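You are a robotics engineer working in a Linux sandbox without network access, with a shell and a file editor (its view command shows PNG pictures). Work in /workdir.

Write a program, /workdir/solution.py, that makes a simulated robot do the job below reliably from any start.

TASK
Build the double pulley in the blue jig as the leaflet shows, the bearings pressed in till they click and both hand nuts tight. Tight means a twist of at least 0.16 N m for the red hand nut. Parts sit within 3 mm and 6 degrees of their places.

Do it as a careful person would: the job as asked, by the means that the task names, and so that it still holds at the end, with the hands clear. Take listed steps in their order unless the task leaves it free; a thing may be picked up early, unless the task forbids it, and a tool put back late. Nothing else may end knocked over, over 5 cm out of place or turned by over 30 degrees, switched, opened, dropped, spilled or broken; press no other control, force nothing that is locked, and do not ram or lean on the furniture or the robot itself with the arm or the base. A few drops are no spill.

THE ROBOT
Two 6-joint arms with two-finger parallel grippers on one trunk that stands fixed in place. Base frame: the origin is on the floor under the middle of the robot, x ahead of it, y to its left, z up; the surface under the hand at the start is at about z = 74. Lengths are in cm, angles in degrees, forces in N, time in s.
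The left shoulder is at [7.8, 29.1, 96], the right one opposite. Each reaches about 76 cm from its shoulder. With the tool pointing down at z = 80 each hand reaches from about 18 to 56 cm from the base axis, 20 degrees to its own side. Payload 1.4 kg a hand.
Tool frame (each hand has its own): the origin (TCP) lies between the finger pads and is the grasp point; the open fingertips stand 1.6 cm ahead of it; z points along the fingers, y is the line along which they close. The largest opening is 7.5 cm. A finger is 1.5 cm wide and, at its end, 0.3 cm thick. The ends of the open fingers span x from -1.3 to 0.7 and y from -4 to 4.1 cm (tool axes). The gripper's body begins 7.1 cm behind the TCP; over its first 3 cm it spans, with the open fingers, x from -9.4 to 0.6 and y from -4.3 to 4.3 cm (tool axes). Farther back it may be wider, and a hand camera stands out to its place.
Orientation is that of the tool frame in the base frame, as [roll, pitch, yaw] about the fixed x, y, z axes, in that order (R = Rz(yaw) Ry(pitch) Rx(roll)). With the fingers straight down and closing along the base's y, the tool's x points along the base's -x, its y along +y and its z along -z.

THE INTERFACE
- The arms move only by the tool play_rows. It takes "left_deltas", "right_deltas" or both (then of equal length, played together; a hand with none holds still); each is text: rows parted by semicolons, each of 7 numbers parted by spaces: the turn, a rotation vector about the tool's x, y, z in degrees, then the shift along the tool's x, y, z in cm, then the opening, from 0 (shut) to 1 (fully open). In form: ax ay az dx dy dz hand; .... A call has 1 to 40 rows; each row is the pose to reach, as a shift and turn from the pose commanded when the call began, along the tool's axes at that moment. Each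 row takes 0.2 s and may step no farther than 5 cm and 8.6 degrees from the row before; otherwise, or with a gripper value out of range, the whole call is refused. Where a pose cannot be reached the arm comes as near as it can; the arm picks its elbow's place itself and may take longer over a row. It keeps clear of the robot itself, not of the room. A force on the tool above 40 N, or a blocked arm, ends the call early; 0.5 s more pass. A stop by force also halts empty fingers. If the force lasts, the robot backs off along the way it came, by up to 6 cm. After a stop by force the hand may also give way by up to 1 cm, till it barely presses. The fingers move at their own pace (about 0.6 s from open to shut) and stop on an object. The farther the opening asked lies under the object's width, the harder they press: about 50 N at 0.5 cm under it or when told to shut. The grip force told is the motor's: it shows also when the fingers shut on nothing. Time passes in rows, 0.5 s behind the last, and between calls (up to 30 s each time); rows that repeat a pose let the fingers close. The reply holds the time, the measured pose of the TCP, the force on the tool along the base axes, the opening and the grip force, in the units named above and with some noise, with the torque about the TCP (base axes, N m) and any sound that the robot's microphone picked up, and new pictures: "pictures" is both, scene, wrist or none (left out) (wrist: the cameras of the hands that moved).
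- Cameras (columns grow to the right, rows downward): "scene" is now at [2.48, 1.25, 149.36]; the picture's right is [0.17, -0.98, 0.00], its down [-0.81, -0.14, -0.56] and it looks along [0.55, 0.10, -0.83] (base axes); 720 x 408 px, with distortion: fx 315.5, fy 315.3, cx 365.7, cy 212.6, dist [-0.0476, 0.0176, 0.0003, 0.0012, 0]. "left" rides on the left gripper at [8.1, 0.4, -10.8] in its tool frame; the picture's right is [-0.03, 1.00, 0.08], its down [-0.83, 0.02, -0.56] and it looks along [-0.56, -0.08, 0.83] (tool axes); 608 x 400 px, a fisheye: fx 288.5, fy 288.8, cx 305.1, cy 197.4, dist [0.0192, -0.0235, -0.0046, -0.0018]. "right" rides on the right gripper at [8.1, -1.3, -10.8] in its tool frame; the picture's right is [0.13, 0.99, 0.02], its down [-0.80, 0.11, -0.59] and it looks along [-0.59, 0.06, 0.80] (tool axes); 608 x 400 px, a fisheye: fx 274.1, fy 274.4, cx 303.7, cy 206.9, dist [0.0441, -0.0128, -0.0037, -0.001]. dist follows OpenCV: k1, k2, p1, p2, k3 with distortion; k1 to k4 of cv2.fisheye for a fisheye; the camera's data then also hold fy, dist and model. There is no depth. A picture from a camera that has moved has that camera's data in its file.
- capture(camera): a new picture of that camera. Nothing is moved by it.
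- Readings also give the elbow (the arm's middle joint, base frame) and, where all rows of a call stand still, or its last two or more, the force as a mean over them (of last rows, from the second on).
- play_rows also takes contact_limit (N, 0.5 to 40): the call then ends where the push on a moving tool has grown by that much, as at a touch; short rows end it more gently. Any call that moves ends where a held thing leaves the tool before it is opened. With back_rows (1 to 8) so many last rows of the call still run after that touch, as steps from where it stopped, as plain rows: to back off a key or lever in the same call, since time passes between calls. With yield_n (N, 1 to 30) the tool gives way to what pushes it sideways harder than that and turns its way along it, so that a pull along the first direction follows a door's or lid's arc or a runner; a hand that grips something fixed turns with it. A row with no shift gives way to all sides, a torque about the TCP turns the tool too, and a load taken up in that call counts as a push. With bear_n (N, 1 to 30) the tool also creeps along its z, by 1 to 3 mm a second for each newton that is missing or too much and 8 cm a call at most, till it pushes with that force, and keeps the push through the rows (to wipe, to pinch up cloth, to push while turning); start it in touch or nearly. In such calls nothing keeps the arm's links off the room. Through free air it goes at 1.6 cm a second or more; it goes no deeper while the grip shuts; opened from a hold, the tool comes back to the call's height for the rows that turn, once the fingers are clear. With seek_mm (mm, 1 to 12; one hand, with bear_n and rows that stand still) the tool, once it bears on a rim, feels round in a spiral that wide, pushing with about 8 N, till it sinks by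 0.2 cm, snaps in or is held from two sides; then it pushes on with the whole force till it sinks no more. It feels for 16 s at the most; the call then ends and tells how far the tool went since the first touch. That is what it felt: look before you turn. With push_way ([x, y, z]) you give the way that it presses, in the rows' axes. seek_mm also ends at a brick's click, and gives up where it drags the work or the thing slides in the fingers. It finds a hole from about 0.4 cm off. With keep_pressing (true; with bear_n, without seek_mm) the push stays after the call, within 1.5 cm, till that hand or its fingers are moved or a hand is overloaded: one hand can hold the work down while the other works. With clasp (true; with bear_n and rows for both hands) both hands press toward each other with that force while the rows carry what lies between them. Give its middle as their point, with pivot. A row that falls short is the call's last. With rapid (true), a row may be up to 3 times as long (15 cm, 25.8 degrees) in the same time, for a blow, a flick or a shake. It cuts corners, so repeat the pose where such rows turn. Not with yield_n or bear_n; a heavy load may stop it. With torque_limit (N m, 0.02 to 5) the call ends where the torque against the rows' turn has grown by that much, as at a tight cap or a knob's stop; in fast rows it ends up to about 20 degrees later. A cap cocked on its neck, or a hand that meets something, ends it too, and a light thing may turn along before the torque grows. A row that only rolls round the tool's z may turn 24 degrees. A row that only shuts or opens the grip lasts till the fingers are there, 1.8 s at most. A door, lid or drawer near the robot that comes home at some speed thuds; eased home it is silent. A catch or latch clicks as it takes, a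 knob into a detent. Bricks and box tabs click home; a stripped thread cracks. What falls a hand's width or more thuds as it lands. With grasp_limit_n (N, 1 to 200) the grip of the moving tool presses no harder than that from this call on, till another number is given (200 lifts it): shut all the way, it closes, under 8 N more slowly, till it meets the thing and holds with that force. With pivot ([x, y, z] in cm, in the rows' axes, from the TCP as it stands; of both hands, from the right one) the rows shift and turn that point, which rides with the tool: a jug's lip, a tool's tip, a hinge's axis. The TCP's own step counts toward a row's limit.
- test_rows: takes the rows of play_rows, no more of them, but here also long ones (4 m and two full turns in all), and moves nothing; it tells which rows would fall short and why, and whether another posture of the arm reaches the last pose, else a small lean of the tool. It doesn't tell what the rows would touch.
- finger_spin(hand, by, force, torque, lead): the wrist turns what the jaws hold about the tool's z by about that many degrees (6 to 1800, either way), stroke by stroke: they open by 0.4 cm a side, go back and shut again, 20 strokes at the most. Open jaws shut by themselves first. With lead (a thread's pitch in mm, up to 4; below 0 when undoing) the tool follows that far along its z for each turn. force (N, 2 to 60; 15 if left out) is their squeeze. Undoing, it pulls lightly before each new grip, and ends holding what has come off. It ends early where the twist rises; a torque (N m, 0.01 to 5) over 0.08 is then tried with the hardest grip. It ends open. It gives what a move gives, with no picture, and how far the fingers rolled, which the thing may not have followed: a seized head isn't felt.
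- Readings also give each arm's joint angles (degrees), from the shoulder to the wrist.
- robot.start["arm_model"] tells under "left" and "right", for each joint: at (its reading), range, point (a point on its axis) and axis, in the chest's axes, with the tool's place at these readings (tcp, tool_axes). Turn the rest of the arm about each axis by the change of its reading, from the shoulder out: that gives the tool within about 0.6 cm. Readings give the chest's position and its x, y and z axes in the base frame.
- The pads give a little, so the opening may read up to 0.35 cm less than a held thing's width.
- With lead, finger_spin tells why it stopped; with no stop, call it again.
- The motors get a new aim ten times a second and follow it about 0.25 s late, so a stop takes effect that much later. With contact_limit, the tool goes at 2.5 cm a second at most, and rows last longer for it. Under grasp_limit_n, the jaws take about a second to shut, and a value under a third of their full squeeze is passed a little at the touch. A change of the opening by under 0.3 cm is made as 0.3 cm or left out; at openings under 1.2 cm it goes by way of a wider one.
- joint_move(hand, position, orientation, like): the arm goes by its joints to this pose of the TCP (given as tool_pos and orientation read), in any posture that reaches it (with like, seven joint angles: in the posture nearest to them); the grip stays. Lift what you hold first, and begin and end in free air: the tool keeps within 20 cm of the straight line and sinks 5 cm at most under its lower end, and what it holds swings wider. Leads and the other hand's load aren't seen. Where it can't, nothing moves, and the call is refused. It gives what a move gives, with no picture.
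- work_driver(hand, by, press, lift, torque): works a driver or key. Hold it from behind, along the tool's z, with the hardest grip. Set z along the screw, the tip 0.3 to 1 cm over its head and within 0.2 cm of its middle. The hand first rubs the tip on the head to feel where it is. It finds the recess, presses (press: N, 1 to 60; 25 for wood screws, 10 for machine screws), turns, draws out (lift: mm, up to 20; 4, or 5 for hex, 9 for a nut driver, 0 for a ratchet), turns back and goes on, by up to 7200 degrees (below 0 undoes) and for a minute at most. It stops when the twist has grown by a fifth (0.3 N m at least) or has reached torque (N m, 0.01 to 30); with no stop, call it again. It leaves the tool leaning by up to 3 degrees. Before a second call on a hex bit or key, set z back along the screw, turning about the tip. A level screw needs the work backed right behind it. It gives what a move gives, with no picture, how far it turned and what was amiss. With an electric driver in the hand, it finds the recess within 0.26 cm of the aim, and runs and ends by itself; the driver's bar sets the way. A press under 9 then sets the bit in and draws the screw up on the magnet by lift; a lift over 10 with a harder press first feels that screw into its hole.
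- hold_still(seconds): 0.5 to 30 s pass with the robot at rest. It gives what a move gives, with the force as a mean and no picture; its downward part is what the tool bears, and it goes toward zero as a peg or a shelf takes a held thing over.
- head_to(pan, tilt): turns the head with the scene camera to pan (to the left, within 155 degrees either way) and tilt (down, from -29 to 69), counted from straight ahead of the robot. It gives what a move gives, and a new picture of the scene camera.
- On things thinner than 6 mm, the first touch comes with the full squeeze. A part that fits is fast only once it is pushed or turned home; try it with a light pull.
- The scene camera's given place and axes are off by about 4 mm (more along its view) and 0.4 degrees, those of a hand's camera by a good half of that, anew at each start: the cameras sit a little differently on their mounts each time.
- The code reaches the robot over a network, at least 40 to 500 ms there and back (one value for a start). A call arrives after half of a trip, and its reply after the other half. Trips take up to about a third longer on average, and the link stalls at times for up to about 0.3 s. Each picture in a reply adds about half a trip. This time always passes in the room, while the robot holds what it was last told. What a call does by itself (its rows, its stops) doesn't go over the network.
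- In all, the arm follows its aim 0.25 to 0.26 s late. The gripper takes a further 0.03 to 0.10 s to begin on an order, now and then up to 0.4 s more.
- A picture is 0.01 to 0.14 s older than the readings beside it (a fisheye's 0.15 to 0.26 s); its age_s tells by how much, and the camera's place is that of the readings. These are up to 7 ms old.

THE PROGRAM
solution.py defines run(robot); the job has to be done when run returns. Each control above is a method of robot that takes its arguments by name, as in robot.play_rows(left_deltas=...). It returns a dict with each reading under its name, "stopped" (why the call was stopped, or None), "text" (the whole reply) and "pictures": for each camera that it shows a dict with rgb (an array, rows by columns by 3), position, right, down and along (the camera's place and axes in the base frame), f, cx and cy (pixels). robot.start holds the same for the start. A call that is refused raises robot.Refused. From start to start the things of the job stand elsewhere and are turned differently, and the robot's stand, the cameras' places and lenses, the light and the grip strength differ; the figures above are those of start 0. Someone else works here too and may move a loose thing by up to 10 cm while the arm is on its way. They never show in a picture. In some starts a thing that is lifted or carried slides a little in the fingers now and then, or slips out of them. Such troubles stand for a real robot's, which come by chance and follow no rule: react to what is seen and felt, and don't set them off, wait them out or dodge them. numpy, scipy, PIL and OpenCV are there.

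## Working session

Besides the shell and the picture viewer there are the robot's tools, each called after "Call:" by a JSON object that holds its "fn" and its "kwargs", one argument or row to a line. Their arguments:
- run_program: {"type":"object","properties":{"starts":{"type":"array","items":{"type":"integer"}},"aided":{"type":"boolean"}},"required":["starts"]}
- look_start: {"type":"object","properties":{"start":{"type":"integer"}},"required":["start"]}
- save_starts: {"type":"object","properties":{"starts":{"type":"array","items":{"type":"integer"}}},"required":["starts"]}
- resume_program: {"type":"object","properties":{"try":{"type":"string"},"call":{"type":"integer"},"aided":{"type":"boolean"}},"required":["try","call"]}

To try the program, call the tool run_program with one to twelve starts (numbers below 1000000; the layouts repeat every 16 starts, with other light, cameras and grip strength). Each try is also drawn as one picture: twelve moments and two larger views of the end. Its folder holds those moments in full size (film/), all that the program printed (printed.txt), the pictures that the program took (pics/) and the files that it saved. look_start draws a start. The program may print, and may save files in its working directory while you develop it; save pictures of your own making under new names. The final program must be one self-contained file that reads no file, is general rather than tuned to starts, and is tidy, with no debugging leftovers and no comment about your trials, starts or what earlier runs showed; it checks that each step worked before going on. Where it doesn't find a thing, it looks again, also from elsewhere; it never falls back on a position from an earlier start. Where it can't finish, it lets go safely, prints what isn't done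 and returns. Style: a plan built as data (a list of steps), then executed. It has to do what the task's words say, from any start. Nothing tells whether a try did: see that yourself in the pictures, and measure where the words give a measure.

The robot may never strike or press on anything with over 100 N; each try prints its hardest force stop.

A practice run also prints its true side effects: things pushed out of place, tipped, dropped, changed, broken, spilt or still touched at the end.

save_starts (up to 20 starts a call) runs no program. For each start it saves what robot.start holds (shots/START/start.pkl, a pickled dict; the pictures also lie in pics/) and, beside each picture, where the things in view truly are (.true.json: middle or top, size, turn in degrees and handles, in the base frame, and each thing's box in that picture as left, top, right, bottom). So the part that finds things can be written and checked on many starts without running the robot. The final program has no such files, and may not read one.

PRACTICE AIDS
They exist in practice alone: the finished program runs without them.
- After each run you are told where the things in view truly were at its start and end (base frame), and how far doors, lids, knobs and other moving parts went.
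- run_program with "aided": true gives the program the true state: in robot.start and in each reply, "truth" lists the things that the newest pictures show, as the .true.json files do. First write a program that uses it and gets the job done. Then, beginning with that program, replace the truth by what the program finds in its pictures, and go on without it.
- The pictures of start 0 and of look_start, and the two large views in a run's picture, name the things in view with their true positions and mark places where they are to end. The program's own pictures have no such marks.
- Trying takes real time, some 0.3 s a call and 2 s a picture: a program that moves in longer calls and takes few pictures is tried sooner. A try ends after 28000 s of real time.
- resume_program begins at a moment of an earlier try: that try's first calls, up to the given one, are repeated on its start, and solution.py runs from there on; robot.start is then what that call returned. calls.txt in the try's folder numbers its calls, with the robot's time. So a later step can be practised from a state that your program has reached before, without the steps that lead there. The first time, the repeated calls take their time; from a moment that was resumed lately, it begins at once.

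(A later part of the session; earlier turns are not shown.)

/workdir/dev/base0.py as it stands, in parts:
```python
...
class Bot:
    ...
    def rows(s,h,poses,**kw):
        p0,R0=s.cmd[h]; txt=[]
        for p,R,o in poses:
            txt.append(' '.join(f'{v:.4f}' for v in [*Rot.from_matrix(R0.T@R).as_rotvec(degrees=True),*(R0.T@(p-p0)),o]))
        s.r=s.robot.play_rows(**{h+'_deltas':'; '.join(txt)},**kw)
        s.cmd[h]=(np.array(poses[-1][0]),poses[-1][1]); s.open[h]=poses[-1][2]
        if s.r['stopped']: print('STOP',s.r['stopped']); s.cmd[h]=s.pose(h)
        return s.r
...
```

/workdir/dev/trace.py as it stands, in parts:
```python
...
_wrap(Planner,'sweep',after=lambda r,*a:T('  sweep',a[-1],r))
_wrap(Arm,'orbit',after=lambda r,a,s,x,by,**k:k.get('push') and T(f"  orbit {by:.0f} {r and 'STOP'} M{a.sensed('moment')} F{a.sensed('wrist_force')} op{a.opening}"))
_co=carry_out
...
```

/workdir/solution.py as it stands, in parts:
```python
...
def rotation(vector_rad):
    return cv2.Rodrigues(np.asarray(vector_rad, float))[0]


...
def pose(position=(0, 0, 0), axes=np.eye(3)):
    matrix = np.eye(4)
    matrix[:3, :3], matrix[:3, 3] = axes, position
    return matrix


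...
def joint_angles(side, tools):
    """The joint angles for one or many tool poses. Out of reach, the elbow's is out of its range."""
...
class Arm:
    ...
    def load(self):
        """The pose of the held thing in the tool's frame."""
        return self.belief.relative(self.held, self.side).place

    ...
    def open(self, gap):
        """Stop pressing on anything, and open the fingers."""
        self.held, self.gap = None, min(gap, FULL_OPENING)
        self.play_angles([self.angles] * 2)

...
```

Call:
{"fn": "run_program", "kwargs": {
  "starts": [0,1,2,3,4,5,7,8],
  "aided": true
}}

```text
start 0: the program ran to its end; ended at 505 s after 243 calls; force stops 0; side effects: none; picture: runs/026_start0/film.png
truly, at the start (base frame, cm): studded side plate middle [39.7, 19.4, 77.1], turned 121.0 degrees; orange cable guard middle [48.9, 30.5, 76.0], turned 45.0 degrees; drilled side plate middle [48.9, -11.9, 75.3], turned 107.0 degrees; brass bush middle [32.6, 12.8, 75.0], turned 42.0 degrees; black pulley wheel middle [58.0, 45.3, 75.0], turned -142.0 degrees; white spacer middle [39.5, 31.9, 74.5], turned -131.0 degrees; brass bush middle [34.1, -6.1, 75.0], turned 139.0 degrees; black pulley wheel middle [46.4, -29.7, 75.0], turned 59.0 degrees; white spacer middle [37.8, 37.4, 74.5], turned -98.0 degrees; ball bearing middle [60.1, 14.0, 74.5], turned 78.0 degrees; red hand nut middle [29.6, 36.0, 75.1], turned -111.0 degrees; ball bearing middle [35.6, -15.3, 74.5], turned 2.0 degrees; red hand nut middle [62.7, -7.7, 75.1], turned 166.0 degrees; plate rest middle [48.3, -11.8, 74.5], turned -70.0 degrees
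truly, at the end (base frame, cm): studded side plate middle [51.8, 11.5, 79.1], turned 93.0 degrees; orange cable guard middle [51.8, 11.5, 78.4], turned 93.0 degrees; drilled side plate middle [48.9, -11.9, 75.3], turned 107.0 degrees; black pulley wheel middle [51.5, 16.0, 78.2], turned 152.0 degrees; white spacer middle [39.5, 31.9, 74.5], turned -131.0 degrees; black pulley wheel middle [52.2, 7.1, 78.2], turned 109.0 degrees; white spacer middle [37.8, 37.4, 74.5], turned -98.0 degrees; ball bearing middle [60.1, 14.0, 74.5], turned 78.0 degrees; red hand nut middle [29.6, 36.0, 75.1], turned -111.0 degrees; ball bearing middle [51.5, 16.0, 79.1], turned 54.0 degrees; red hand nut middle [62.7, -7.7, 75.1], turned 166.0 degrees
To put the second bearing on: the bearing does not show between the fingers.
To put the second bearing on: the bearing does not show between the fingers.
To put the second bearing on: the bearing does not show between the fingers.
To put the second bearing on: the bearing does not show between the fingers.
To put the second bearing on: the bearing does not show between the fingers.
To put the second bearing on: the bearing does not show between the fingers.
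To put the second bearing on: the bearing does not show between the fingers.
Not done: put the second bearing on; press the first bearing in till it clicks; press the second bearing in till it clicks; put the first spacer on; put the second spacer on; lay the drilled plate on; put the first hand nut on; put the second hand nut on; tighten the first hand nut; tighten the second hand nut.

start 1: the program ran to its end; ended at 1126 s after 501 calls; force stops 0; side effects: none; picture: runs/026_start1/film.png
truly, at the start (base frame, cm): studded side plate middle [68.4, 36.3, 76.5], turned -79.0 degrees; orange cable guard middle [61.0, 4.1, 75.4], turned -94.0 degrees; drilled side plate middle [63.6, -17.7, 74.9], turned 129.0 degrees; brass bush middle [40.8, -10.3, 74.4], turned -8.0 degrees; black pulley wheel middle [37.1, -22.2, 74.5], turned -22.0 degrees; white spacer middle [35.7, -1.6, 73.9], turned 32.0 degrees; brass bush middle [52.2, -15.7, 74.4], turned 50.0 degrees; black pulley wheel middle [51.8, 39.2, 74.5], turned 120.0 degrees; white spacer middle [64.6, -30.4, 73.9], turned 3.0 degrees; ball bearing middle [38.2, 14.8, 73.9], turned -141.0 degrees; red hand nut middle [41.5, 11.4, 74.6], turned -169.0 degrees; ball bearing middle [32.1, 10.3, 73.9], turned -139.0 degrees; red hand nut middle [27.9, 33.8, 74.6], turned -88.0 degrees
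truly, at the end (base frame, cm): studded side plate middle [52.6, 3.7, 78.4], turned -83.0 degrees; orange cable guard middle [52.7, 3.7, 77.7], turned -83.0 degrees; drilled side plate middle [45.4, 2.3, 73.6], turned 101.0 degrees; black pulley wheel middle [53.3, -0.7, 77.5], turned 16.0 degrees; white spacer middle [52.1, 8.1, 79.3], turned 64.0 degrees; black pulley wheel middle [52.1, 8.1, 77.5], turned 51.0 degrees; white spacer middle [53.3, -0.7, 79.3], turned 49.0 degrees; ball bearing middle [53.3, -0.7, 78.3], turned -162.0 degrees; red hand nut middle [41.5, 11.4, 74.6], turned -169.0 degrees; ball bearing middle [52.1, 8.1, 78.3], turned -129.0 degrees; red hand nut middle [27.9, 33.8, 74.6], turned -88.0 degrees; yellow weight plate middle [28.9, 82.7, 77.1], turned 8.0 degrees
To put the first bush on: the bush does not show between the fingers.
To put the second bearing on: the bearing does not lie on its seat.
To lay the drilled plate on: the left arm was stopped: stopped in row 14 (left hand): the held thing left the tool; the commanded pose is now the measured one.
To lay the drilled plate on: the fingers do not get round the drilled plate.
To lay the drilled plate on: the fingers shut to 0.0 cm, which does not suit the drilled plate.
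To lay the drilled plate on: the fingers shut to 0.0 cm, which does not suit the drilled plate.
To lay the drilled plate on: the fingers shut to 0.0 cm, which does not suit the drilled plate.
To lay the drilled plate on: the fingers shut to 0.0 cm, which does not suit the drilled plate.
To lay the drilled plate on: the fingers shut to 0.0 cm, which does not suit the drilled plate.
Not done: lay the drilled plate on; put the first hand nut on; put the second hand nut on; tighten the first hand nut; tighten the second hand nut.

start 2: the program ran to its end; ended at 568 s after 298 calls; force stops 0; side effects: none; picture: runs/026_start2/film.png
truly, at the start (base frame, cm): studded side plate middle [44.0, 27.6, 76.7], turned 93.0 degrees; orange cable guard middle [39.5, 16.6, 75.6], turned -167.0 degrees; drilled side plate middle [58.3, -20.5, 74.9], turned -59.0 degrees; brass bush middle [42.1, -29.9, 74.6], turned -147.0 degrees; black pulley wheel middle [38.6, 3.4, 74.6], turned -119.0 degrees; white spacer middle [33.3, -4.6, 74.0], turned -68.0 degrees; brass bush middle [33.7, -25.7, 74.6], turned 105.0 degrees; black pulley wheel middle [35.3, -39.1, 74.6], turned 70.0 degrees; white spacer middle [32.3, -0.3, 74.0], turned 154.0 degrees; ball bearing middle [60.7, 18.9, 74.0], turned -12.0 degrees; red hand nut middle [31.4, 17.8, 74.7], turned -14.0 degrees; ball bearing middle [58.1, -3.9, 74.0], turned 62.0 degrees; red hand nut middle [41.1, -8.9, 74.7], turned -11.0 degrees; plate rest middle [58.4, -20.2, 74.1], turned -76.0 degrees
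truly, at the end (base frame, cm): studded side plate middle [51.3, -0.2, 78.7], turned 86.0 degrees; orange cable guard middle [51.3, -0.2, 77.9], turned -93.0 degrees; drilled side plate middle [58.3, -20.5, 74.9], turned -59.0 degrees; brass bush middle [42.1, -29.9, 74.6], turned -147.0 degrees; black pulley wheel middle [38.6, 3.4, 74.6], turned -119.0 degrees; white spacer middle [33.3, -4.6, 74.0], turned -68.0 degrees; brass bush middle [33.7, -25.7, 74.6], turned 105.0 degrees; black pulley wheel middle [35.3, -39.1, 74.6], turned 70.0 degrees; white spacer middle [32.3, -0.3, 74.0], turned 154.0 degrees; ball bearing middle [60.7, 18.9, 74.0], turned -12.0 degrees; red hand nut middle [31.4, 17.8, 74.7], turned -14.0 degrees; ball bearing middle [49.5, -28.7, 74.0], turned 61.0 degrees; red hand nut middle [41.1, -8.9, 74.7], turned -11.0 degrees; yellow weight plate middle [44.2, 81.9, 77.2], turned -4.0 degrees; red weight plate middle [44.5, 86.3, 79.1], turned -4.0 degrees
To lay the studded plate in the jig: the studded plate does not go on.
To lay the studded plate in the jig: the left arm was stopped: stopped in row 8 (left hand): the held thing left the tool; the commanded pose is now the measured one.
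To put the first bush on: the fingers do not get round the bush.
To put the first bush on: the fingers do not get round the bush.
To put the first bush on: the fingers do not get round the bush.
To put the first bush on: the fingers do not get round the bush.
To put the first bush on: the fingers do not get round the bush.
To put the first bush on: the fingers do not get round the bush.
To put the first bush on: the fingers do not get round the bush.
Not done: put the first bush on; put the second bush on; put the first wheel on; put the second wheel on; put the first bearing on; put the second bearing on; press the first bearing in till it clicks; press the second bearing in till it clicks; put the first spacer on; put the second spacer on; lay the drilled plate on; put the first hand nut on; put the second hand nut on; tighten the first hand nut; tighten the second hand nut.

start 3: the program ran to its end; ended at 894 s after 411 calls; force stops 0; side effects: none; picture: runs/026_start3/film.png
truly, at the start (base frame, cm): studded side plate middle [65.0, -10.1, 77.8], turned -63.0 degrees; orange cable guard middle [36.4, 13.8, 76.7], turned -152.0 degrees; drilled side plate middle [64.2, -33.1, 76.0], turned 95.0 degrees; brass bush middle [50.3, 13.5, 75.7], turned 149.0 degrees; black pulley wheel middle [53.3, -27.6, 75.7], turned 138.0 degrees; white spacer middle [38.5, 0.4, 75.1], turned -28.0 degrees; brass bush middle [47.0, 8.6, 75.7], turned 109.0 degrees; black pulley wheel middle [49.2, -36.7, 75.7], turned 53.0 degrees; white spacer middle [35.8, -20.0, 75.1], turned -123.0 degrees; ball bearing middle [33.7, 23.0, 75.1], turned -160.0 degrees; red hand nut middle [46.5, 22.5, 75.8], turned -73.0 degrees; ball bearing middle [44.4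, -8.5, 75.1], turned 109.0 degrees; red hand nut middle [39.4, -24.6, 75.8], turned 55.0 degrees
truly, at the end (base frame, cm): studded side plate middle [52.7, -8.6, 79.8], turned -89.0 degrees; orange cable guard middle [52.6, -8.5, 79.0], turned 91.0 degrees; drilled side plate middle [64.2, -33.1, 76.0], turned 95.0 degrees; brass bush middle [52.7, -13.1, 78.1], turned 82.0 degrees; black pulley wheel middle [52.6, -4.0, 78.9], turned -165.0 degrees; white spacer middle [38.5, 0.4, 75.1], turned -28.0 degrees; brass bush middle [52.7, -4.1, 78.1], turned 81.0 degrees; black pulley wheel middle [52.7, -13.0, 78.9], turned 132.0 degrees; white spacer middle [35.8, -20.0, 75.1], turned -123.0 degrees; ball bearing middle [32.3, 19.8, 75.1], turned -160.0 degrees; red hand nut middle [46.5, 22.5, 75.8], turned -73.0 degrees; ball bearing middle [52.6, -4.0, 79.8], turned 119.0 degrees; red hand nut middle [39.4, -24.6, 75.8], turned 55.0 degrees; yellow weight plate middle [39.4, 72.8, 78.3], turned 1.0 degrees; red weight plate middle [39.3, 77.2, 80.2], turned 1.0 degrees; blue weight plate middle [39.3, 81.6, 79.1], turned 1.0 degrees
To put the first bearing on: the bearing does not lie on its seat.
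To put the first bearing on: the bearing sticks on its way down.
To put the first bearing on: the bearing sticks on its way down.
To put the first bearing on: the bearing sticks on its way down.
To put the first bearing on: the bearing sticks on its way down.
To put the first bearing on: the bearing sticks on its way down.
To put the first bearing on: the bearing sticks on its way down.
Not done: put the first bearing on; put the second bearing on; press the first bearing in till it clicks; press the second bearing in till it clicks; put the first spacer on; put the second spacer on; lay the drilled plate on; put the first hand nut on; put the second hand nut on; tighten the first hand nut; tighten the second hand nut.

start 4: the program crashed; ended at 678 s after 376 calls; force stops 0; side effects: pb knob0 is still touched; picture: runs/026_start4/film.png
truly, at the start (base frame, cm): studded side plate middle [57.5, -10.4, 77.8], turned -157.0 degrees; orange cable guard middle [28.6, -48.7, 76.6], turned -94.0 degrees; drilled side plate middle [44.6, -58.3, 76.1], turned 61.0 degrees; brass bush middle [41.5, -26.6, 75.6], turned 88.0 degrees; black pulley wheel middle [70.6, -26.1, 75.7], turned -55.0 degrees; white spacer middle [42.9, -19.9, 75.1], turned -172.0 degrees; brass bush middle [61.2, -49.7, 75.6], turned 160.0 degrees; black pulley wheel middle [35.8, -45.3, 75.7], turned 123.0 degrees; white spacer middle [47.4, -64.3, 75.1], turned 46.0 degrees; ball bearing middle [49.3, 2.1, 75.1], turned -145.0 degrees; red hand nut middle [30.9, -38.1, 75.8], turned -118.0 degrees; ball bearing middle [41.8, -37.3, 75.1], turned -121.0 degrees; red hand nut middle [62.3, -36.2, 75.8], turned -101.0 degrees; plate rest middle [44.2, -58.4, 75.2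], turned -99.0 degrees
truly, at the end (base frame, cm): studded side plate middle [50.5, -38.1, 79.7], turned -122.0 degrees; orange cable guard middle [50.6, -38.1, 79.0], turned -122.0 degrees; drilled side plate middle [50.5, -38.1, 81.3], turned -122.0 degrees; brass bush middle [52.8, -34.2, 78.0], turned 69.0 degrees; black pulley wheel middle [48.2, -41.9, 78.8], turned -46.0 degrees; white spacer middle [52.9, -34.2, 80.6], turned 172.0 degrees; black pulley wheel middle [52.8, -34.2, 78.8], turned 177.0 degrees; ball bearing middle [48.2, -41.9, 79.6], turned 156.0 degrees; red hand nut middle [52.8, -34.1, 83.6], turned 145.0 degrees; ball bearing middle [52.8, -34.2, 79.6], turned -92.0 degrees; red hand nut middle [48.1, -42.1, 83.6], turned -114.0 degrees; plate rest middle [44.2, -58.4, 75.2], turned -99.0 degrees; leaflet middle [73.5, -60.1, 88.7], turned -124.0 degrees
Traceback (most recent call last):
  File "solution.py", line 1894, in run
    try: _run(REC)
         ~~~~^^^^^
  File "solution.py", line 1830, in run
    if not carry_out(fitter, step):
           ~~~~~~~~~^^^^^^^^^^^^^^
  File "solution.py", line 1888, in carry_out
    global FIT; FIT=fitter; T('STEP',step.text,f'cpu {time.process_time():.0f} scale {fitter.belief.scale:.3f}'); return _co(fitter,step)
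                                                                                                                         ~~~^^^^^^^^^^^^^
  File "solution.py", line 1820, in carry_out
    step.action(fitter, *step.arguments)
    ~~~~~~~~~~~^^^^^^^^^^^^^^^^^^^^^^^^^
  File "solution.py", line 1742, in tighten
    stopped = arm.orbit(hold(yaw), self.belief.place(nut)[:3, 3], stroke, rate, push=1.5, torque_limit=torque)
  File "solution.py", line 1860, in f
    if after: after(r,self,*a,**k)
              ~~~~~^^^^^^^^^^^^^^^
TypeError: <lambda>() takes 5 positional arguments but 6 were given

start 5: the program ran to its end; ended at 1230 s after 688 calls; force stops 1, the hardest at 40 N; side effects: none; picture: runs/026_start5/film.png
truly, at the start (base frame, cm): studded side plate middle [59.7, 4.7, 78.0], turned -132.0 degrees; orange cable guard middle [61.9, -22.0, 76.9], turned 30.0 degrees; drilled side plate middle [50.6, -37.9, 76.3], turned 116.0 degrees; brass bush middle [39.1, -15.8, 76.0], turned 114.0 degrees; black pulley wheel middle [43.6, 20.2, 76.0], turned 150.0 degrees; white spacer middle [30.8, -50.0, 75.5], turned -123.0 degrees; brass bush middle [36.3, -0.8, 76.0], turned 19.0 degrees; black pulley wheel middle [31.3, -33.7, 76.0], turned -33.0 degrees; white spacer middle [28.3, -27.8, 75.5], turned 120.0 degrees; ball bearing middle [62.1, -6.1, 75.5], turned 67.0 degrees; red hand nut middle [30.0, -11.6, 76.1], turned 144.0 degrees; ball bearing middle [41.4, -34.8, 75.5], turned 87.0 degrees; red hand nut middle [47.6, -58.6, 76.1], turned 95.0 degrees; plate rest middle [50.9, -38.4, 75.6], turned -75.0 degrees
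truly, at the end (base frame, cm): studded side plate middle [51.2, -16.9, 80.2], turned -103.0 degrees; orange cable guard middle [51.2, -16.9, 79.5], turned 77.0 degrees; drilled side plate middle [50.6, -37.9, 76.3], turned 116.0 degrees; black pulley wheel middle [50.2, -21.1, 79.3], turned 134.0 degrees; white spacer middle [52.0, -20.4, 81.2], turned -76.0 degrees; black pulley wheel middle [52.2, -12.8, 79.4], turned 15.0 degrees; white spacer middle [52.0, -12.7, 81.0], turned 87.0 degrees; ball bearing middle [50.1, -21.1, 80.1], turned 90.0 degrees; red hand nut middle [30.0, -11.6, 76.1], turned 144.0 degrees; red hand nut middle [47.6, -58.6, 76.1], turned 95.0 degrees; yellow weight plate middle [54.1, 65.4, 78.7], turned -11.0 degrees; red weight plate middle [54.9, 69.8, 80.5], turned -11.0 degrees; plate rest middle [50.9, -38.4, 75.6], turned -75.0 degrees; blue weight plate middle [55.8, 74.1, 79.5], turned -11.0 degrees
To put the first bush on: the fingers shut to 2.2 cm, which does not suit the bush.
To put the first bush on: the fingers shut to 2.2 cm, which does not suit the bush.
To put the first bush on: the fingers shut to 2.2 cm, which does not suit the bush.
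To put the first spacer on: the spacer sticks on its way down.
To put the first spacer on: the spacer sticks on its way down.
To put the first spacer on: the fingers do not get round the spacer.
To put the first spacer on: the fingers do not get round the spacer.
To put the first spacer on: the right arm was stopped: out of reach.
To put the second spacer on: the spacer sticks on its way down.
To put the second spacer on: the spacer does not lie on its seat.
To put the second spacer on: the spacer does not go on.
To put the second spacer on: the spacer does not lie on its seat.
To put the second spacer on: the spacer is not where it was.
To put the second spacer on: the spacer is not where it was.
To put the second spacer on: the spacer is not where it was.
Not done: put the second spacer on; lay the drilled plate on; put the first hand nut on; put the second hand nut on; tighten the first hand nut; tighten the second hand nut.

start 7: the program ran to its end; ended at 1129 s after 472 calls; force stops 0; side effects: none; picture: runs/026_start7/film.png
truly, at the start (base frame, cm): studded side plate middle [62.7, 10.7, 76.5], turned -59.0 degrees; orange cable guard middle [67.4, 22.1, 75.4], turned 66.0 degrees; drilled side plate middle [56.0, -21.6, 74.6], turned 129.0 degrees; brass bush middle [55.9, 25.9, 74.4], turned 56.0 degrees; black pulley wheel middle [43.3, 30.3, 74.4], turned -55.0 degrees; white spacer middle [51.3, 18.6, 73.8], turned -113.0 degrees; brass bush middle [57.3, -30.6, 74.4], turned 0.0 degrees; black pulley wheel middle [33.5, -8.5, 74.4], turned 180.0 degrees; white spacer middle [45.8, -1.4, 73.8], turned 109.0 degrees; ball bearing middle [38.5, -1.7, 73.8], turned 83.0 degrees; red hand nut middle [43.2, 8.5, 74.5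], turned 124.0 degrees; ball bearing middle [63.6, 31.6, 73.8], turned 133.0 degrees; red hand nut middle [33.1, 11.1, 74.5], turned 51.0 degrees
truly, at the end (base frame, cm): studded side plate middle [52.9, 3.4, 78.4], turned -83.0 degrees; orange cable guard middle [52.9, 3.4, 77.7], turned 97.0 degrees; drilled side plate middle [52.8, 3.4, 79.9], turned -83.0 degrees; black pulley wheel middle [52.3, 7.8, 77.5], turned -114.0 degrees; black pulley wheel middle [53.4, -1.0, 77.5], turned -131.0 degrees; red hand nut middle [52.4, 8.0, 82.2], turned 68.0 degrees; red hand nut middle [33.1, 11.1, 74.5], turned 51.0 degrees; yellow weight plate middle [30.7, 82.8, 77.0], turned 7.0 degrees
To put the second wheel on: the wheel does not show between the fingers.
To put the second bearing on: the bearing does not lie on its seat.
To put the second hand nut on: the hand nut does not show between the fingers.
To put the second hand nut on: the hand nut does not show between the fingers.
To put the second hand nut on: the hand nut does not show between the fingers.
To put the second hand nut on: the hand nut does not show between the fingers.
To put the second hand nut on: the hand nut does not show between the fingers.
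To put the second hand nut on: the hand nut does not show between the fingers.
To put the second hand nut on: the hand nut does not show between the fingers.
Not done: put the second hand nut on; tighten the first hand nut; tighten the second hand nut.

start 8: the program ran to its end; ended at 885 s after 421 calls; force stops 0; side effects: none; picture: runs/026_start8/film.png
truly, at the start (base frame, cm): studded side plate middle [66.7, 33.8, 77.0], turned -128.0 degrees; orange cable guard middle [30.2, -15.1, 75.9], turned -159.0 degrees; drilled side plate middle [60.1, -16.7, 75.4], turned 82.0 degrees; brass bush middle [33.4, 15.8, 75.0], turned -142.0 degrees; black pulley wheel middle [46.8, 42.7, 75.0], turned 137.0 degrees; white spacer middle [35.1, 37.6, 74.5], turned -62.0 degrees; brass bush middle [37.2, -14.2, 75.0], turned 122.0 degrees; black pulley wheel middle [36.6, -21.2, 75.0], turned 63.0 degrees; ball bearing middle [35.5, 28.4, 74.5], turned 117.0 degrees; red hand nut middle [37.0, 3.3, 75.1], turned 159.0 degrees; ball bearing middle [45.5, 15.9, 74.5], turned 85.0 degrees; red hand nut middle [34.2, -4.9, 75.1], turned 68.0 degrees; plate rest middle [60.0, -17.2, 74.6], turned -73.0 degrees
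truly, at the end (base frame, cm): studded side plate middle [52.0, 5.4, 78.8], turned -93.0 degrees; orange cable guard middle [52.0, 5.3, 78.1], turned -93.0 degrees; drilled side plate middle [60.1, -16.7, 75.4], turned 82.0 degrees; black pulley wheel middle [52.3, 9.6, 78.0], turned 53.0 degrees; white spacer middle [52.2, 9.6, 79.7], turned -88.0 degrees; black pulley wheel middle [51.7, 1.1, 78.0], turned 97.0 degrees; ball bearing middle [51.7, 1.1, 78.7], turned 48.0 degrees; red hand nut middle [37.0, 3.3, 75.1], turned 159.0 degrees; ball bearing middle [52.3, 9.6, 78.7], turned 92.0 degrees; red hand nut middle [34.2, -4.9, 75.1], turned 68.0 degrees; yellow weight plate middle [43.8, 87.3, 77.7], turned -3.0 degrees
To bring out the parts that lie behind the jig: the spacer does not show between the fingers.
To put the second bearing on: the bearing does not lie on its seat.
To put the second bearing on: the bearing does not lie on its seat.
To put the second bearing on: the bearing does not lie on its seat.
To put the second spacer on: the spacer does not show between the fingers.
To put the second spacer on: the spacer does not show between the fingers.
To put the second spacer on: the spacer does not show between the fingers.
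To put the second spacer on: the spacer does not show between the fingers.
To put the second spacer on: the spacer does not show between the fingers.
To put the second spacer on: the spacer does not show between the fingers.
To put the second spacer on: the spacer does not show between the fingers.
Not done: put the second spacer on; lay the drilled plate on; put the first hand nut on; put the second hand nut on; tighten the first hand nut; tighten the second hand nut.
```

```bash
cd /workdir && cat > dev/tr.sh <<'E'
#!/bin/bash
# tr.sh run from to [width]
awk -v a=$2 -v b=$3 '$1>=a && $1<=b' /workdir/runs/$1/trace.txt | sed -E 's/ +/ /g; s/([[ -])0\./\1./g; s/q0\./q./; s/base\[/b[/; s/pinch\[/p[/; s/TRUE d/T/; s/; the commanded.*//' | cut -c1-${4:-140}
E
chmod +x dev/tr.sh; sed -i 's/lambda r,a,s,x,by,\*\*k/lambda r,a,s,x,by,*m,**k/' dev/trace.py; for s in 0 1 2 3 5 7 8; do echo "s$s: $(grep SETBACK runs/026_start$s/trace.txt | awk '{printf "%s ",$1}')"; done; dev/tr.sh 026_start0 186 206
```

```text
s0: 199 206 213 220 227 234 241 
s1: 91 272 420 444 455 464 473 486 499 
s2: 77 95 170 191 212 233 254 275 296 
s3: 211 238 270 302 334 366 400 
s5: 92 101 110 371 409 438 459 475 528 565 608 651 663 675 687 
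s7: 141 222 389 404 417 430 443 456 469 
s8: 21 237 264 286 365 374 383 392 401 410 419 
186 fit l bear6 q.74/1.0/105 b[4.51 .24 9.55] y-45.6 t0.5 p[.04 .01 1.27] op2.42 F0 T[-.7 .1 .1] t1 !bush4:0.27/1
188 enter l bear6 q.71/0.9/105 b[4.57 .06 7.14] y-44.9 t0.5 p[.04 .01 1.28] op2.42 F-0 T[-.7 .0 .1] t1 !bush4:0.29/1
190 passed l bear6 q.69/2.5/98 b[4.60 .05 5.39] y-45.2 t0.1 p[.04 -.02 1.29] op2.38 F-2 T[-.7 .1 .1] t1 !bush4:0.32/1 !stud1:0.34/1
192 slide_do l bear6 q.60/1.9/85 b[4.61 .04 3.24] y-44.7 t0.8 p[.05 -.01 1.28] op2.38 F-2 T[-.8 .1 .1] t1
195 confirm l bear6 q.71/0.9/67 b[4.60 -.01 2.75] y-44.8 t0.5 p[-.01 -.00 7.43] op3.99 F-1 T[-.7 .0 .1] t0
195 STEP put the second bearing on cpu 52 scale .981
195 take bear11 left cost 4.1 pitch 25 roll 0 at [58.78 14.18] q [-17 64 57 34 -2 0] to [50.74 7.27] [-27 47 78 30 -2 0]
197 take l bear11 q.90/0.9/69 b[2.10 -8.56 -2.00] y-95.2 t0.2 p[-.10 -.32 12.61] op3.99 F-1 T[-.8 .0 .1] t0 !bush9:0.36/2
199 close_in l bear11 UNSEEN NO b[2.08 -8.56 -2.00] y-95.2 t0.2 p[.07 .18 2.87] op3.99 F-1 T[-.8 .0 .1] t0
199 SETBACK the bearing does not show between the fingers
202 found bear11 [59.41 14.01 74.11]
202 found spac7 [38.81 32.08 74.11]
202 missing ['spac12']
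202 take bear11 left cost 3.9 pitch 25 roll 0 at [58.91 14.13] q [-18 65 56 34 -3 -3] to [50.83 7.39] [-26 48 77 31 5 15]
204 take l bear11 q.91/1.8/69 b[2.08 -8.57 -2.00] y-93.1 t0.2 p[.14 .00 12.72] op3.99 F-0 T[-.8 .0 .1] t0 !bush9:0.30/2
204 missing ['spac12']
206 close_in l bear11 UNSEEN NO b[2.07 -8.58 -2.00] y-93.1 t0.2 p[-.06 -.16 2.53] op3.99 F1 T[-.8 .0 .1] t0
206 SETBACK the bearing does not show between the fingers
```

```bash
cd /workdir && dev/tr.sh 026_start1 265 276; echo; dev/tr.sh 026_start1 370 457
```

```text
265 passed l bear11 q.63/2.4/88 b[-4.65 .08 6.49] y-105.0 t0.4 p[.07 -.08 1.24] op2.33 F2 T[-.2 -.3 .2] t0
267 passed l bear11 q.56/1.4/73 b[-4.38 .17 5.28] y-104.8 t1.7 p[.07 -.08 1.22] op2.33 F-1 T[-.1 -.2 .3] t1
269 slide_do l bear11 q.62/1.6/65 b[-4.55 .06 3.48] y-106.0 t1.0 p[-.02 -.23 1.18] op2.33 F2 T[-.1 -.2 .2] t2 !jig0:0.40/1
272 confirm l bear11 q.76/4.7/62 b[-4.68 -.05 3.22] y-106.1 t4.7 p[-.28 -.02 7.31] op4.03 F-1 T[.0 -.4 .1] t8
272 SETBACK the bearing does not lie on its seat
272 take bear11 right cost 10.1 pitch 31 roll -2 at [52.85 -1.51] q [ 30 55 67 30 -11 -20] to [52.62 -1.49] [31 50 77 18 -5 -6]

372 fit r spac12 q.45/2.2/96 b[-4.94 -.13 9.53] y-64.9 t1.8 p[-.08 -.01 1.12] op1.70 F1 T[-.0 -.3 .3] t3
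374 enter r spac12 q.60/2.6/98 b[-4.62 .19 7.11] y-62.6 t1.6 p[-.05 -.02 1.14] op1.70 F-0 T[-.0 -.3 .3] t3
376 passed r spac12 q.57/3.0/90 b[-4.64 .07 5.32] y-59.6 t0.4 p[-.11 -.07 1.18] op1.70 F0 T[-.0 -.3 .2] t1 !jig0:0.41/1
378 slide_do r spac12 q.45/4.1/75 b[-4.48 -.02 3.63] y-61.2 t0.2 p[-.19 -.02 1.26] op1.70 F1 T[.1 -.1 .2] t0 !jig0:0.41/1
381 confirm r spac12 q.57/1.4/78 b[-4.53 .03 3.63] y-61.3 t1.4 p[-.19 -.02 7.12] op3.50 F-0 T[-.0 -.3 .2] t0
381 STEP lay the drilled plate on cpu 85 scale .965
381 take dril3 right cost 28.6 pitch 40 roll 0 at [62.89 -17.73] q [19 71 47 37 32 47] to [40.81 -17.31] [ 28 31 132 -14 26 35]
383 take r dril3 q.63/1.4/157 b[-23.68 -8.11 -.71] y30.6 t0.2 p[-.48 .20 11.50] op6.20 F-0 T[-.1 -.5 .1] t0
385 close_in r dril3 q.56/1.7/255 b[-23.70 -8.07 -.71] y30.9 t0.2 p[-.06 .07 2.08] op6.20 F0 T[-.2 -.5 .1] t0
387 close_in r dril3 q.64/1.4/253 b[-23.72 -8.07 -.71] y30.9 t0.2 p[-.27 .11 .75] op6.20 F-1 T[-.2 -.5 .1] t0
389 close_in r dril3 q.60/0.7/254 b[-23.72 -8.07 -.71] y30.9 t0.2 p[-.17 .11 .84] op6.20 F2 T[-.2 -.5 .1] t0
391 close_in r dril3 q.62/1.0/253 b[-23.70 -8.05 -.71] y30.9 t0.2 p[-.10 -.08 .69] op6.20 F1 T[-.2 -.5 .1] t0
393 close_in r dril3 q.62/0.4/253 b[-23.70 -8.06 -.71] y30.9 t0.2 p[-.02 -.13 .79] op6.20 F1 T[-.2 -.5 .1] t0
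395 grasp r dril3 q.51/3.4/184 b[-24.29 -8.88 -.71] y47.3 t0.9 p[-.96 -.06 1.12] op4.15 F-0 T[.2 -.5 .1] t1
397 take r dril3 q.69/2.7/184 b[-24.14 -8.65 2.33] y47.2 t0.7 p[-.45 -.15 1.14] op4.15 F-1 T[-.1 -.4 .3] t1
400 set_down r dril3 q.72/4.8/185 b[-20.11 14.27 9.94] y52.3 t1.1 p[-.53 -.09 1.11] op4.15 F-2 T[-.2 -.3 .3] t1
402 set_down r dril3 q.68/1.1/187 b[-19.97 14.49 -.71] y52.3 t0.4 p[-.57 -.10 1.14] op4.15 F-2 T[-.2 -.4 .1] t0 !whee10:0.38/2 !spac12:0.28/
406 set_down r dril3 q.70/0.7/107 b[-19.91 14.45 -1.79] y52.8 t0.2 p[-.26 -.02 12.46] op6.14 F0 T[-.3 -.3 .3] t0
406 take dril3 left cost 4.0 pitch 35 roll 0 at [40.80 -17.18] q [-55 65 60 24 -13 -21] to [52.51 4.04] [-23 54 65 42 31 55]
410 take l dril3 q.70/0.9/125 b[-19.92 14.44 -1.82] y52.6 t0.2 p[.13 .16 12.80] op5.68 F-0 T[-.3 -.3 .3] t0
412 close_in l dril3 q.69/2.5/198 b[-20.02 14.34 -1.96] y52.3 t0.2 p[-.25 -.13 2.19] op5.68 F-1 T[-.2 -.4 .2] t0 !whee10:0.41/4
414 close_in l dril3 q.66/2.1/198 b[-20.00 14.28 -1.96] y52.3 t0.2 p[.09 .06 1.05] op5.68 F2 T[-.2 -.4 .2] t0 !jig0:0.41/3
416 grasp l dril3 q.75/0.9/182 b[-20.02 14.36 -1.98] y52.3 t0.2 p[.04 -.01 .99] op4.14 F-0 T[-.2 -.4 .2] t0
418 take l dril3 q.76/4.0/185 b[-20.05 14.23 1.15] y52.2 t0.3 p[.00 -.08 .98] op4.14 F-2 T[-.0 -.4 .3] t0 !whee10:0.38/2
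420 >> play_rows stopped in row 14 (left hand): the held thing left the tool
420 SETBACK the left arm was stopped: stopped in row 14 (left hand): the held thing left the tool
424 found dril3 [44.21 3.47 75.38]
424 take dril3 left cost 4.7 pitch 35 roll 0 at [44.10 4.11] q [-27 43 100 16 29 48] to [52.51 4.01] [-23 54 65 42 31 55]
426 take l dril3 q.51/2.4/137 b[1.75 8.04 -.35] y3.1 t0.2 p[.50 -.87 11.09] op5.70 F-0 T[-.7 1.7 1.8] t0
428 close_in l dril3 q.36/3.6/174 b[1.77 8.21 -.32] y3.3 t0.2 p[-.09 -.00 2.02] op5.70 F-1 T[-.8 1.7 1.8] t0 !jig0:0.37/3
430 close_in l dril3 q.35/3.0/171 b[1.73 8.30 -.37] y3.1 t0.2 p[-.14 .11 1.38] op5.70 F1 T[-.9 1.7 1.7] t0 !jig0:0.33/3
432 close_in l dril3 q.36/1.2/171 b[1.74 8.29 -.39] y3.0 t0.2 p[-.15 .17 1.33] op5.69 F4 T[-.9 1.7 1.7] t0 !jig0:0.36/3
434 close_in l dril3 q.34/0.8/171 b[1.72 8.26 -.40] y3.0 t0.2 p[-.10 .20 1.36] op5.69 F2 T[-.9 1.7 1.7] t0 !jig0:0.35/3
436 close_in l dril3 q.35/1.2/171 b[1.70 8.25 -.41] y3.0 t0.2 p[-.07 .19 1.40] op5.70 F1 T[-.9 1.7 1.7] t0 !jig0:0.35/4
438 close_in l dril3 q.35/1.3/171 b[1.68 8.24 -.42] y3.0 t0.2 p[-.06 .19 1.43] op5.70 F0 T[-.9 1.6 1.7] t0 !jig0:0.35/4
440 close_in l dril3 q.36/0.8/171 b[1.67 8.24 -.42] y2.9 t0.2 p[-.02 .28 1.40] op5.70 F0 T[-.9 1.6 1.7] t0 !jig0:0.34/3
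442 close_in l dril3 q.36/0.7/171 b[1.64 8.23 -.43] y2.8 t0.2 p[.09 .22 1.42] op5.70 F0 T[-.9 1.6 1.7] t0 !jig0:0.31/4
444 close_in l dril3 q.36/0.5/171 b[1.65 8.23 -.43] y3.0 t0.2 p[-.01 .29 1.38] op5.70 F1 T[-.9 1.6 1.7] t0 !jig0:0.34/4
444 SETBACK the fingers do not get round the drilled plate
445 take dril3 left cost 6.8 pitch 35 roll 0 at [44.39 4.55] q [-27 43 100 16 28 48] to [52.48 4.02] [-23 54 65 42 31 55]
447 take l dril3 q.45/4.2/154 b[1.68 8.06 -.43] y3.2 t0.2 p[-.03 -.13 10.92] op5.70 F1 T[-.7 1.7 1.7] t0 !jig0:0.39/3
449 close_in l dril3 q.37/3.5/171 b[1.64 8.21 -.43] y3.0 t0.2 p[-.11 .08 1.96] op5.70 F0 T[-.9 1.6 1.7] t0 !jig0:0.35/4
451 close_in l dril3 q.34/3.3/169 b[1.75 8.31 -.44] y3.1 t0.2 p[.08 -.15 .78] op5.70 F0 T[-1.0 1.7 1.7] t0 !jig0:0.35/4
453 close_in l dril3 q.33/2.0/169 b[1.80 8.34 -.44] y3.0 t0.2 p[.01 -.12 .77] op5.70 F0 T[-1.0 1.7 1.7] t0 !jig0:0.34/4
455 SETBACK the fingers shut to .0 cm, which does not suit the drilled plate
456 take dril3 left cost 6.0 pitch 35 roll 0 at [44.25 4.69] q [-26 43 100 16 28 48] to [52.48 4.02] [-23 54 65 42 31 55]
```

```bash
cd /workdir && dev/tr.sh 026_start2 33 112 130 | grep -v "close_in"; dev/tr.sh 026_start2 150 162
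```

```text
35 set_down r bear6 q.71/1.0/67 b[-29.15 .02 .00] y-85.8 t0.0 p[-.02 -.00 12.36] op4.41 F0 T[-.6 .6 .1] t0 !bear11:0.00/0
35 missing ['bear11']
35 STEP lay the studded plate in the jig cpu 17 scale .982
35 take stud1 left cost .5 pitch 20 roll 0 at [42.87 33.13] q [ 5 31 115 18 11 29] to [50.78 5.19] [-29 56 64 40 2 2]
38 take l stud1 q.65/1.6/359 b[27.93 9.35 .00] y6.4 t0.0 p[-2.31 4.33 12.30] op4.02 F0 T[-.5 .8 .2] t0
38 found bear11 [60.26 19.59 73.75]
46 grasp l stud1 q.64/2.3/416 b[27.67 9.48 .01] y7.3 t0.1 p[-2.23 4.21 3.46] op0.90 F-0 T[-.5 .8 .2] t0
48 take l stud1 q.54/1.3/411 b[27.62 9.41 3.06] y7.1 t0.1 p[-2.21 4.19 3.46] op0.90 F-3 T[-.4 .7 .2] t0
51 fit l stud1 q.56/1.9/411 b[.10 -.22 11.78] y-.0 t0.3 p[-2.23 4.14 3.42] op0.90 F-3 T[-.5 .6 .2] t0
53 enter l stud1 q.54/3.9/411 b[-.13 .13 2.95] y-.2 t0.4 p[-2.15 4.15 3.44] op0.90 F-3 T[-.6 .7 .2] t0
55 passed l stud1 q.50/3.2/411 b[-.21 -.37 2.72] y0.3 t1.2 p[-2.22 4.10 3.35] op0.90 F0 T[-.7 .6 .2] t1
57 passed l stud1 q.54/2.9/407 b[.00 -.41 2.73] y-.1 t0.7 p[-2.18 3.81 3.27] op0.90 F-1 T[-.6 .7 .2] t0
59 enter l stud1 q.43/1.9/411 b[.32 -.08 3.18] y-.6 t0.7 p[-2.00 4.05 3.27] op0.90 F-2 T[-.7 1.0 .3] t0
61 enter l stud1 q.53/3.1/412 b[-.07 -.19 2.82] y0.5 t0.4 p[-2.09 4.05 3.36] op0.90 F-3 T[-.7 .8 .3] t0
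63 passed l stud1 q.52/2.3/409 b[-.17 -.27 2.75] y0.3 t0.6 p[-2.13 4.02 3.42] op0.90 F-1 T[-.7 .7 .2] t0
65 passed l stud1 q.53/2.1/412 b[-.05 -.35 2.75] y-.3 t1.1 p[-2.19 4.05 3.37] op0.90 F0 T[-.7 .8 .2] t1
67 enter l stud1 q.51/1.0/412 b[-.10 -.06 2.88] y0.3 t0.2 p[-2.17 4.05 3.35] op0.90 F-2 T[-.6 .8 .3] t1
69 passed l stud1 q.49/2.4/412 b[.03 .01 2.10] y0.3 t0.1 p[-2.12 4.04 3.37] op0.90 F-1 T[-.7 .8 .3] t0
71 passed l stud1 q.55/2.4/362 b[.10 .14 2.08] y0.1 t0.1 p[-2.20 4.02 3.36] op0.90 F-1 T[-.6 .8 .3] t0
73 enter l stud1 q.56/1.6/411 b[-.06 -.03 2.89] y-.0 t0.2 p[-2.20 4.04 3.34] op0.90 F-2 T[-.7 .8 .3] t1
75 passed l stud1 q.51/3.9/405 b[-.07 -.03 2.09] y0.1 t0.4 p[-2.26 4.04 3.34] op0.90 F-3 T[-.6 .7 .3] t1
77 passed l stud1 q.53/1.7/353 b[.11 .11 2.07] y0.0 t0.1 p[-2.28 4.06 3.34] op0.90 F-1 T[-.6 .8 .3] t0
77 SETBACK the studded plate does not go on
80 set_down l stud1 q.68/5.2/410 b[28.37 7.19 11.29] y34.2 t3.7 p[-2.09 4.00 3.54] op0.90 F-3 T[-.5 .7 .3] t4
82 set_down l stud1 q.66/1.7/409 b[28.66 7.02 1.00] y34.0 t0.5 p[-2.32 3.99 3.46] op0.90 F-2 T[-.5 .7 .2] t0 !bear11:0.28/3
86 set_down l stud1 q.74/1.0/356 b[28.74 6.89 .00] y33.7 t0.0 p[-2.29 4.13 12.38] op2.89 F0 T[-.5 .8 .3] t0
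86 take stud1 left cost .5 pitch 20 roll 0 at [43.35 33.01] q [ 4 30 116 15 1 2] to [50.77 5.20] [-29 56 64 41 2 3]
88 take l stud1 q.74/1.3/359 b[28.74 6.88 .00] y33.6 t0.0 p[-2.22 4.05 12.52] op3.98 F-0 T[-.5 .8 .2] t0
94 grasp l stud1 q.69/1.4/409 b[28.61 6.86 -.02] y34.1 t0.1 p[-2.23 4.12 3.31] op0.90 F0 T[-.4 .6 .2] t0
95 >> play_rows stopped in row 8 (left hand): the held thing left the tool
95 SETBACK the left arm was stopped: stopped in row 8 (left hand): the held thing left the tool
100 found stud1 [45.48 29.36 73.78]
100 found bear6 [60.20 19.58 73.78]
100 found spac7 [32.75 -3.94 73.78]
100 found spac12 [31.68 .35 73.78]
100 missing ['bear11']
100 take stud1 left cost .5 pitch 20 roll 0 at [42.56 33.11] q [ 4 29 118 14 0 -2] to [50.76 5.20] [-29 55 64 41 2 3]
102 take l stud1 q.74/2.0/355 b[29.00 7.50 .00] y37.2 t0.0 p[-2.38 3.75 12.44] op3.98 F0 T[-.5 .8 .3] t0
102 missing ['bear11']
110 grasp l stud1 q.64/1.5/394 b[28.81 7.42 .00] y37.7 t0.2 p[-2.29 4.03 3.35] op0.90 F0 T[-.4 .7 .3] t0
112 take l stud1 q.67/2.3/399 b[28.84 7.55 2.89] y37.6 t0.6 p[-2.29 4.06 3.34] op0.90 F-2 T[-.4 .7 .2] t0
152 take r bush9 q.69/1.9/125 b[-30.63 7.37 -1.91] y-85.0 t0.4 p[-.05 .21 11.88] op3.47 F0 T[-.7 .8 .3] t0
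154 close_in r bush9 q.64/1.7/181 b[-30.63 7.43 -1.91] y-84.7 t0.4 p[-.08 .15 3.26] op3.47 F-1 T[-.7 .8 .3] t0 !bush4:0.40/4
156 close_in r bush9 q.63/1.0/193 b[-30.59 7.45 -1.90] y-84.9 t0.4 p[-.18 .07 1.28] op3.47 F-1 T[-.7 .8 .2] t0
158 close_in r bush9 q.62/0.8/193 b[-30.59 7.49 -1.90] y-84.9 t0.4 p[.03 .28 1.47] op3.47 F1 T[-.8 .8 .2] t0
160 close_in r bush9 q.62/0.5/194 b[-30.59 7.51 -1.89] y-84.7 t0.4 p[-.08 .29 1.42] op3.47 F1 T[-.8 .8 .2] t0
162 close_in r bush9 q.61/0.9/193 b[-30.59 7.50 -1.89] y-84.4 t0.4 p[.13 .20 1.47] op3.47 F-4 T[-.8 .8 .2] t0
```

```bash
cd /workdir && dev/tr.sh 026_start2 147 149;  dev/tr.sh 026_start2 163 171; python dev/ov.py 026_start2 bush 152 158 166
```

```text
148 confirm l guar2 q.84/1.0/158 b[.01 .07 .44] y0.6 t0.8 p[-.04 -.09 10.04] op3.47 F1 T[-.6 .6 .3] t0
148 STEP put the first bush on cpu 47 scale .983
148 take bush9 right cost 1.8 pitch 30 roll 0 at [40.81 -29.11] q [ 0 23 137 -12 0 0] to [50.71 4.41] [ 36 58 66 25 -10 -18]
164 close_in r bush9 q.64/1.0/193 b[-30.58 7.50 -1.88] y-84.1 t0.4 p[.00 .07 1.36] op3.47 F1 T[-.7 .8 .2] t0
166 close_in r bush9 q.63/0.9/193 b[-30.58 7.50 -1.88] y-84.0 t0.4 p[-.01 .07 1.38] op3.47 F0 T[-.7 .8 .2] t0
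168 close_in r bush9 q.62/0.7/193 b[-30.58 7.50 -1.88] y-84.2 t0.4 p[.01 .07 1.38] op3.47 F1 T[-.7 .8 .2] t0
170 close_in r bush9 q.62/0.9/193 b[-30.58 7.53 -1.87] y-84.0 t0.4 p[-.02 .20 1.34] op3.47 F1 T[-.8 .8 .2] t0
170 SETBACK the fingers do not get round the bush
171 take bush9 right cost 1.9 pitch 30 roll 0 at [40.76 -29.14] q [ 0 23 137 -13 -1 -2] to [50.73 4.41] [ 35 58 66 25 -11 -18]
```

```bash
cd /workdir && cat > dev/sag.py <<'E'
import sys,pickle,numpy as np; sys.path.insert(0,'/workdir')
import solution as S
from scipy.spatial.transform import Rotation as R
def rd(r,s): return S.pose(r[s+'_tool_pos'],R.from_euler('xyz',r[s+'_orientation'],True).as_matrix())
def moves(run):
    log,_,st=pickle.load(open(f'/workdir/runs/{run}/log.pkl','rb'))
    cmd={s:rd(st,s) for s in S.SHOULDERS}; last=dict(cmd); out=[]
    for n,(name,kw,r) in enumerate(log):
        if name=='joint_move': cmd[kw['hand']]=last[kw['hand']]
        if name!='play_rows': continue
        s='left' if 'left_deltas' in kw else 'right'; rows=np.array([x.split() for x in kw[s+'_deltas'].split(';')],float)
        cmd[s]=cmd[s]@S.pose(rows[-1,3:6],S.rotation(np.radians(rows[-1,:3])))
        if r['stopped'] or 'out of reach' in r['text']: cmd[s]=rd(r,s)
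        else: out.append(dict(n=n+1,s=s,c=S.joint_angles(s,cmd[s]),q=S.joint_angles(s,rd(r,s)),q0=S.joint_angles(s,last[s]),dp=(rd(r,s)-cmd[s])[:3,3],grip=rows[-1,6],rows=len(rows)))
        last[s]=rd(r,s)
    return out
if __name__=='__main__':
  for run in sys.argv[1:]:
    M=moves(run)
    for s in S.SHOULDERS:
        m=[x for x in M if x['s']==s and x['grip']>0.3 and x['rows']>3]
        if len(m)<8: continue
        e=np.array([x['q']-x['c'] for x in m]); dp=np.array([x['dp'] for x in m])
        print(run[-7:],s[0],len(m),'mean',e.mean(0),'sd',e.std(0),'dz',f"{dp[:,2].mean():.2f} {dp[:,2].std():.2f}")
E
python dev/sag.py 026_start{0,1,2,3,4,5,7,8} 025_start6
```

```text
_start0 l 64 mean [-0.02 0.06 0.03 0.02 -0.00 -0.06] sd [0.13 0.30 0.45 0.32 0.16 0.16] dz -0.05 0.17
_start0 r 10 mean [0.10 0.18 -0.07 -0.02 -0.03 0.02] sd [0.22 0.30 0.36 0.35 0.11 0.15] dz -0.09 0.09
_start1 l 90 mean [-0.00 0.01 -0.02 0.09 0.00 -0.01] sd [0.15 0.27 0.29 0.34 0.16 0.12] dz 0.00 0.20
_start1 r 47 mean [0.06 -0.01 0.13 -0.07 -0.09 -0.03] sd [0.14 0.26 0.33 0.32 0.17 0.11] dz -0.05 0.14
_start2 l 24 mean [0.01 0.10 0.03 -0.03 -0.02 -0.01] sd [0.15 0.26 0.24 0.32 0.17 0.17] dz -0.07 0.11
_start2 r 84 mean [0.21 0.90 0.01 -0.63 0.09 0.06] sd [0.15 0.33 0.22 0.33 0.15 0.11] dz -0.44 0.16
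_start3 l 10 mean [-0.02 0.04 0.07 -0.06 -0.03 -0.07] sd [0.12 0.27 0.26 0.28 0.16 0.09] dz -0.05 0.14
_start3 r 59 mean [-0.02 0.10 -0.22 0.27 -0.04 0.03] sd [0.12 0.23 0.34 0.30 0.15 0.16] dz 0.01 0.15
_start4 r 81 mean [0.03 0.17 -0.12 0.13 0.02 0.03] sd [0.12 0.21 0.29 0.28 0.16 0.16] dz -0.07 0.12
_start5 l 18 mean [-0.07 -0.07 0.18 -0.06 -0.00 -0.04] sd [0.17 0.27 0.28 0.23 0.11 0.10] dz -0.03 0.12
_start5 r 148 mean [0.01 -0.01 -0.09 0.36 0.26 0.03] sd [0.15 0.31 0.44 0.93 0.74 0.20] dz 0.00 0.17
_start7 l 62 mean [-0.04 0.08 -0.08 0.09 -0.05 -0.01] sd [0.17 0.31 0.43 0.33 0.16 0.14] dz -0.02 0.15
_start7 r 90 mean [-0.01 0.08 0.12 -0.17 -0.03 -0.06] sd [0.18 0.32 0.25 0.31 0.13 0.13] dz -0.09 0.18
_start8 l 86 mean [0.06 0.21 -0.35 0.22 0.07 0.09] sd [0.15 0.27 0.42 0.32 0.20 0.17] dz 0.01 0.18
_start8 r 24 mean [0.04 0.02 -0.01 -0.05 -0.05 0.01] sd [0.11 0.28 0.25 0.25 0.16 0.11] dz 0.01 0.14
_start6 l 272 mean [-0.02 0.11 -0.06 -0.07 0.12 0.64] sd [0.11 0.22 0.27 0.26 0.18 0.53] dz -0.05 0.13
_start6 r 30 mean [0.03 -0.00 0.05 0.02 -0.02 -0.01] sd [0.13 0.26 0.28 0.26 0.17 0.14] dz -0.01 0.13
```

```bash
cd /workdir && python - <<'E'
import sys; sys.path.insert(0,'dev')
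from sag import *
M=[x for x in moves('026_start2') if x['s']=='right']
for x in M[:22]: print(x['n'],x['rows'],x['q']-x['c'],x['dp'])
log,_,st=pickle.load(open(f'/workdir/runs/026_start2/log.pkl','rb'))
print([(n+1,l[1]['hand']) for n,l in enumerate(log) if l[0]=='joint_move'])
E
```

```text
3 21 [0.21 0.01 0.14 -0.35 0.09 0.01] [0.12 -0.03 -0.08]
11 24 [0.11 0.32 -0.06 0.04 0.25 0.18] [0.01 0.00 -0.13]
13 11 [0.36 -0.08 0.19 -0.08 0.38 0.21] [-0.06 0.12 -0.04]
15 17 [-0.10 -0.20 -0.12 0.19 0.02 -0.03] [0.05 -0.09 0.24]
17 14 [-0.10 0.32 -0.67 0.67 0.10 0.04] [0.04 -0.12 -0.03]
19 7 [-0.05 0.20 -0.47 0.67 0.09 0.04] [-0.04 -0.10 -0.03]
21 5 [-0.03 0.00 0.35 -0.52 0.02 -0.02] [0.03 -0.03 -0.12]
23 2 [-0.03 0.05 0.19 -0.29 0.03 -0.07] [0.01 -0.04 -0.11]
25 9 [0.04 0.11 0.17 -0.06 0.12 0.02] [-0.08 -0.04 -0.19]
27 13 [-0.03 -0.06 0.42 -0.20 -0.00 -0.05] [-0.05 -0.07 -0.16]
28 15 [0.16 0.51 -0.07 0.33 0.18 0.11] [-0.17 0.07 -0.38]
30 14 [0.07 0.17 0.05 0.25 0.11 0.11] [-0.19 0.02 -0.19]
32 9 [-0.01 0.04 0.12 -0.00 0.30 -0.18] [-0.09 -0.11 -0.08]
33 2 [-0.06 0.04 -0.08 0.25 -0.18 0.04] [-0.05 0.01 -0.03]
34 16 [-0.01 0.06 0.11 -0.14 -0.00 -0.01] [-0.02 -0.01 -0.08]
36 23 [0.42 0.16 0.65 -0.71 0.24 0.25] [0.17 0.06 -0.37]
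151 19 [0.06 1.07 -0.00 -0.35 -0.16 0.05] [-0.03 0.08 -0.57]
153 13 [0.06 1.21 0.03 -0.72 -0.14 -0.07] [-0.11 0.07 -0.61]
155 7 [0.27 1.13 0.11 -0.85 0.21 -0.03] [-0.14 0.10 -0.57]
157 6 [0.40 0.92 -0.12 -0.60 0.14 -0.03] [0.01 0.21 -0.40]
159 5 [0.44 0.84 0.04 -0.61 0.06 0.01] [-0.08 0.26 -0.41]
161 6 [0.57 0.87 -0.11 -0.88 0.29 -0.08] [0.13 0.27 -0.33]
[(98, 'left')]
```

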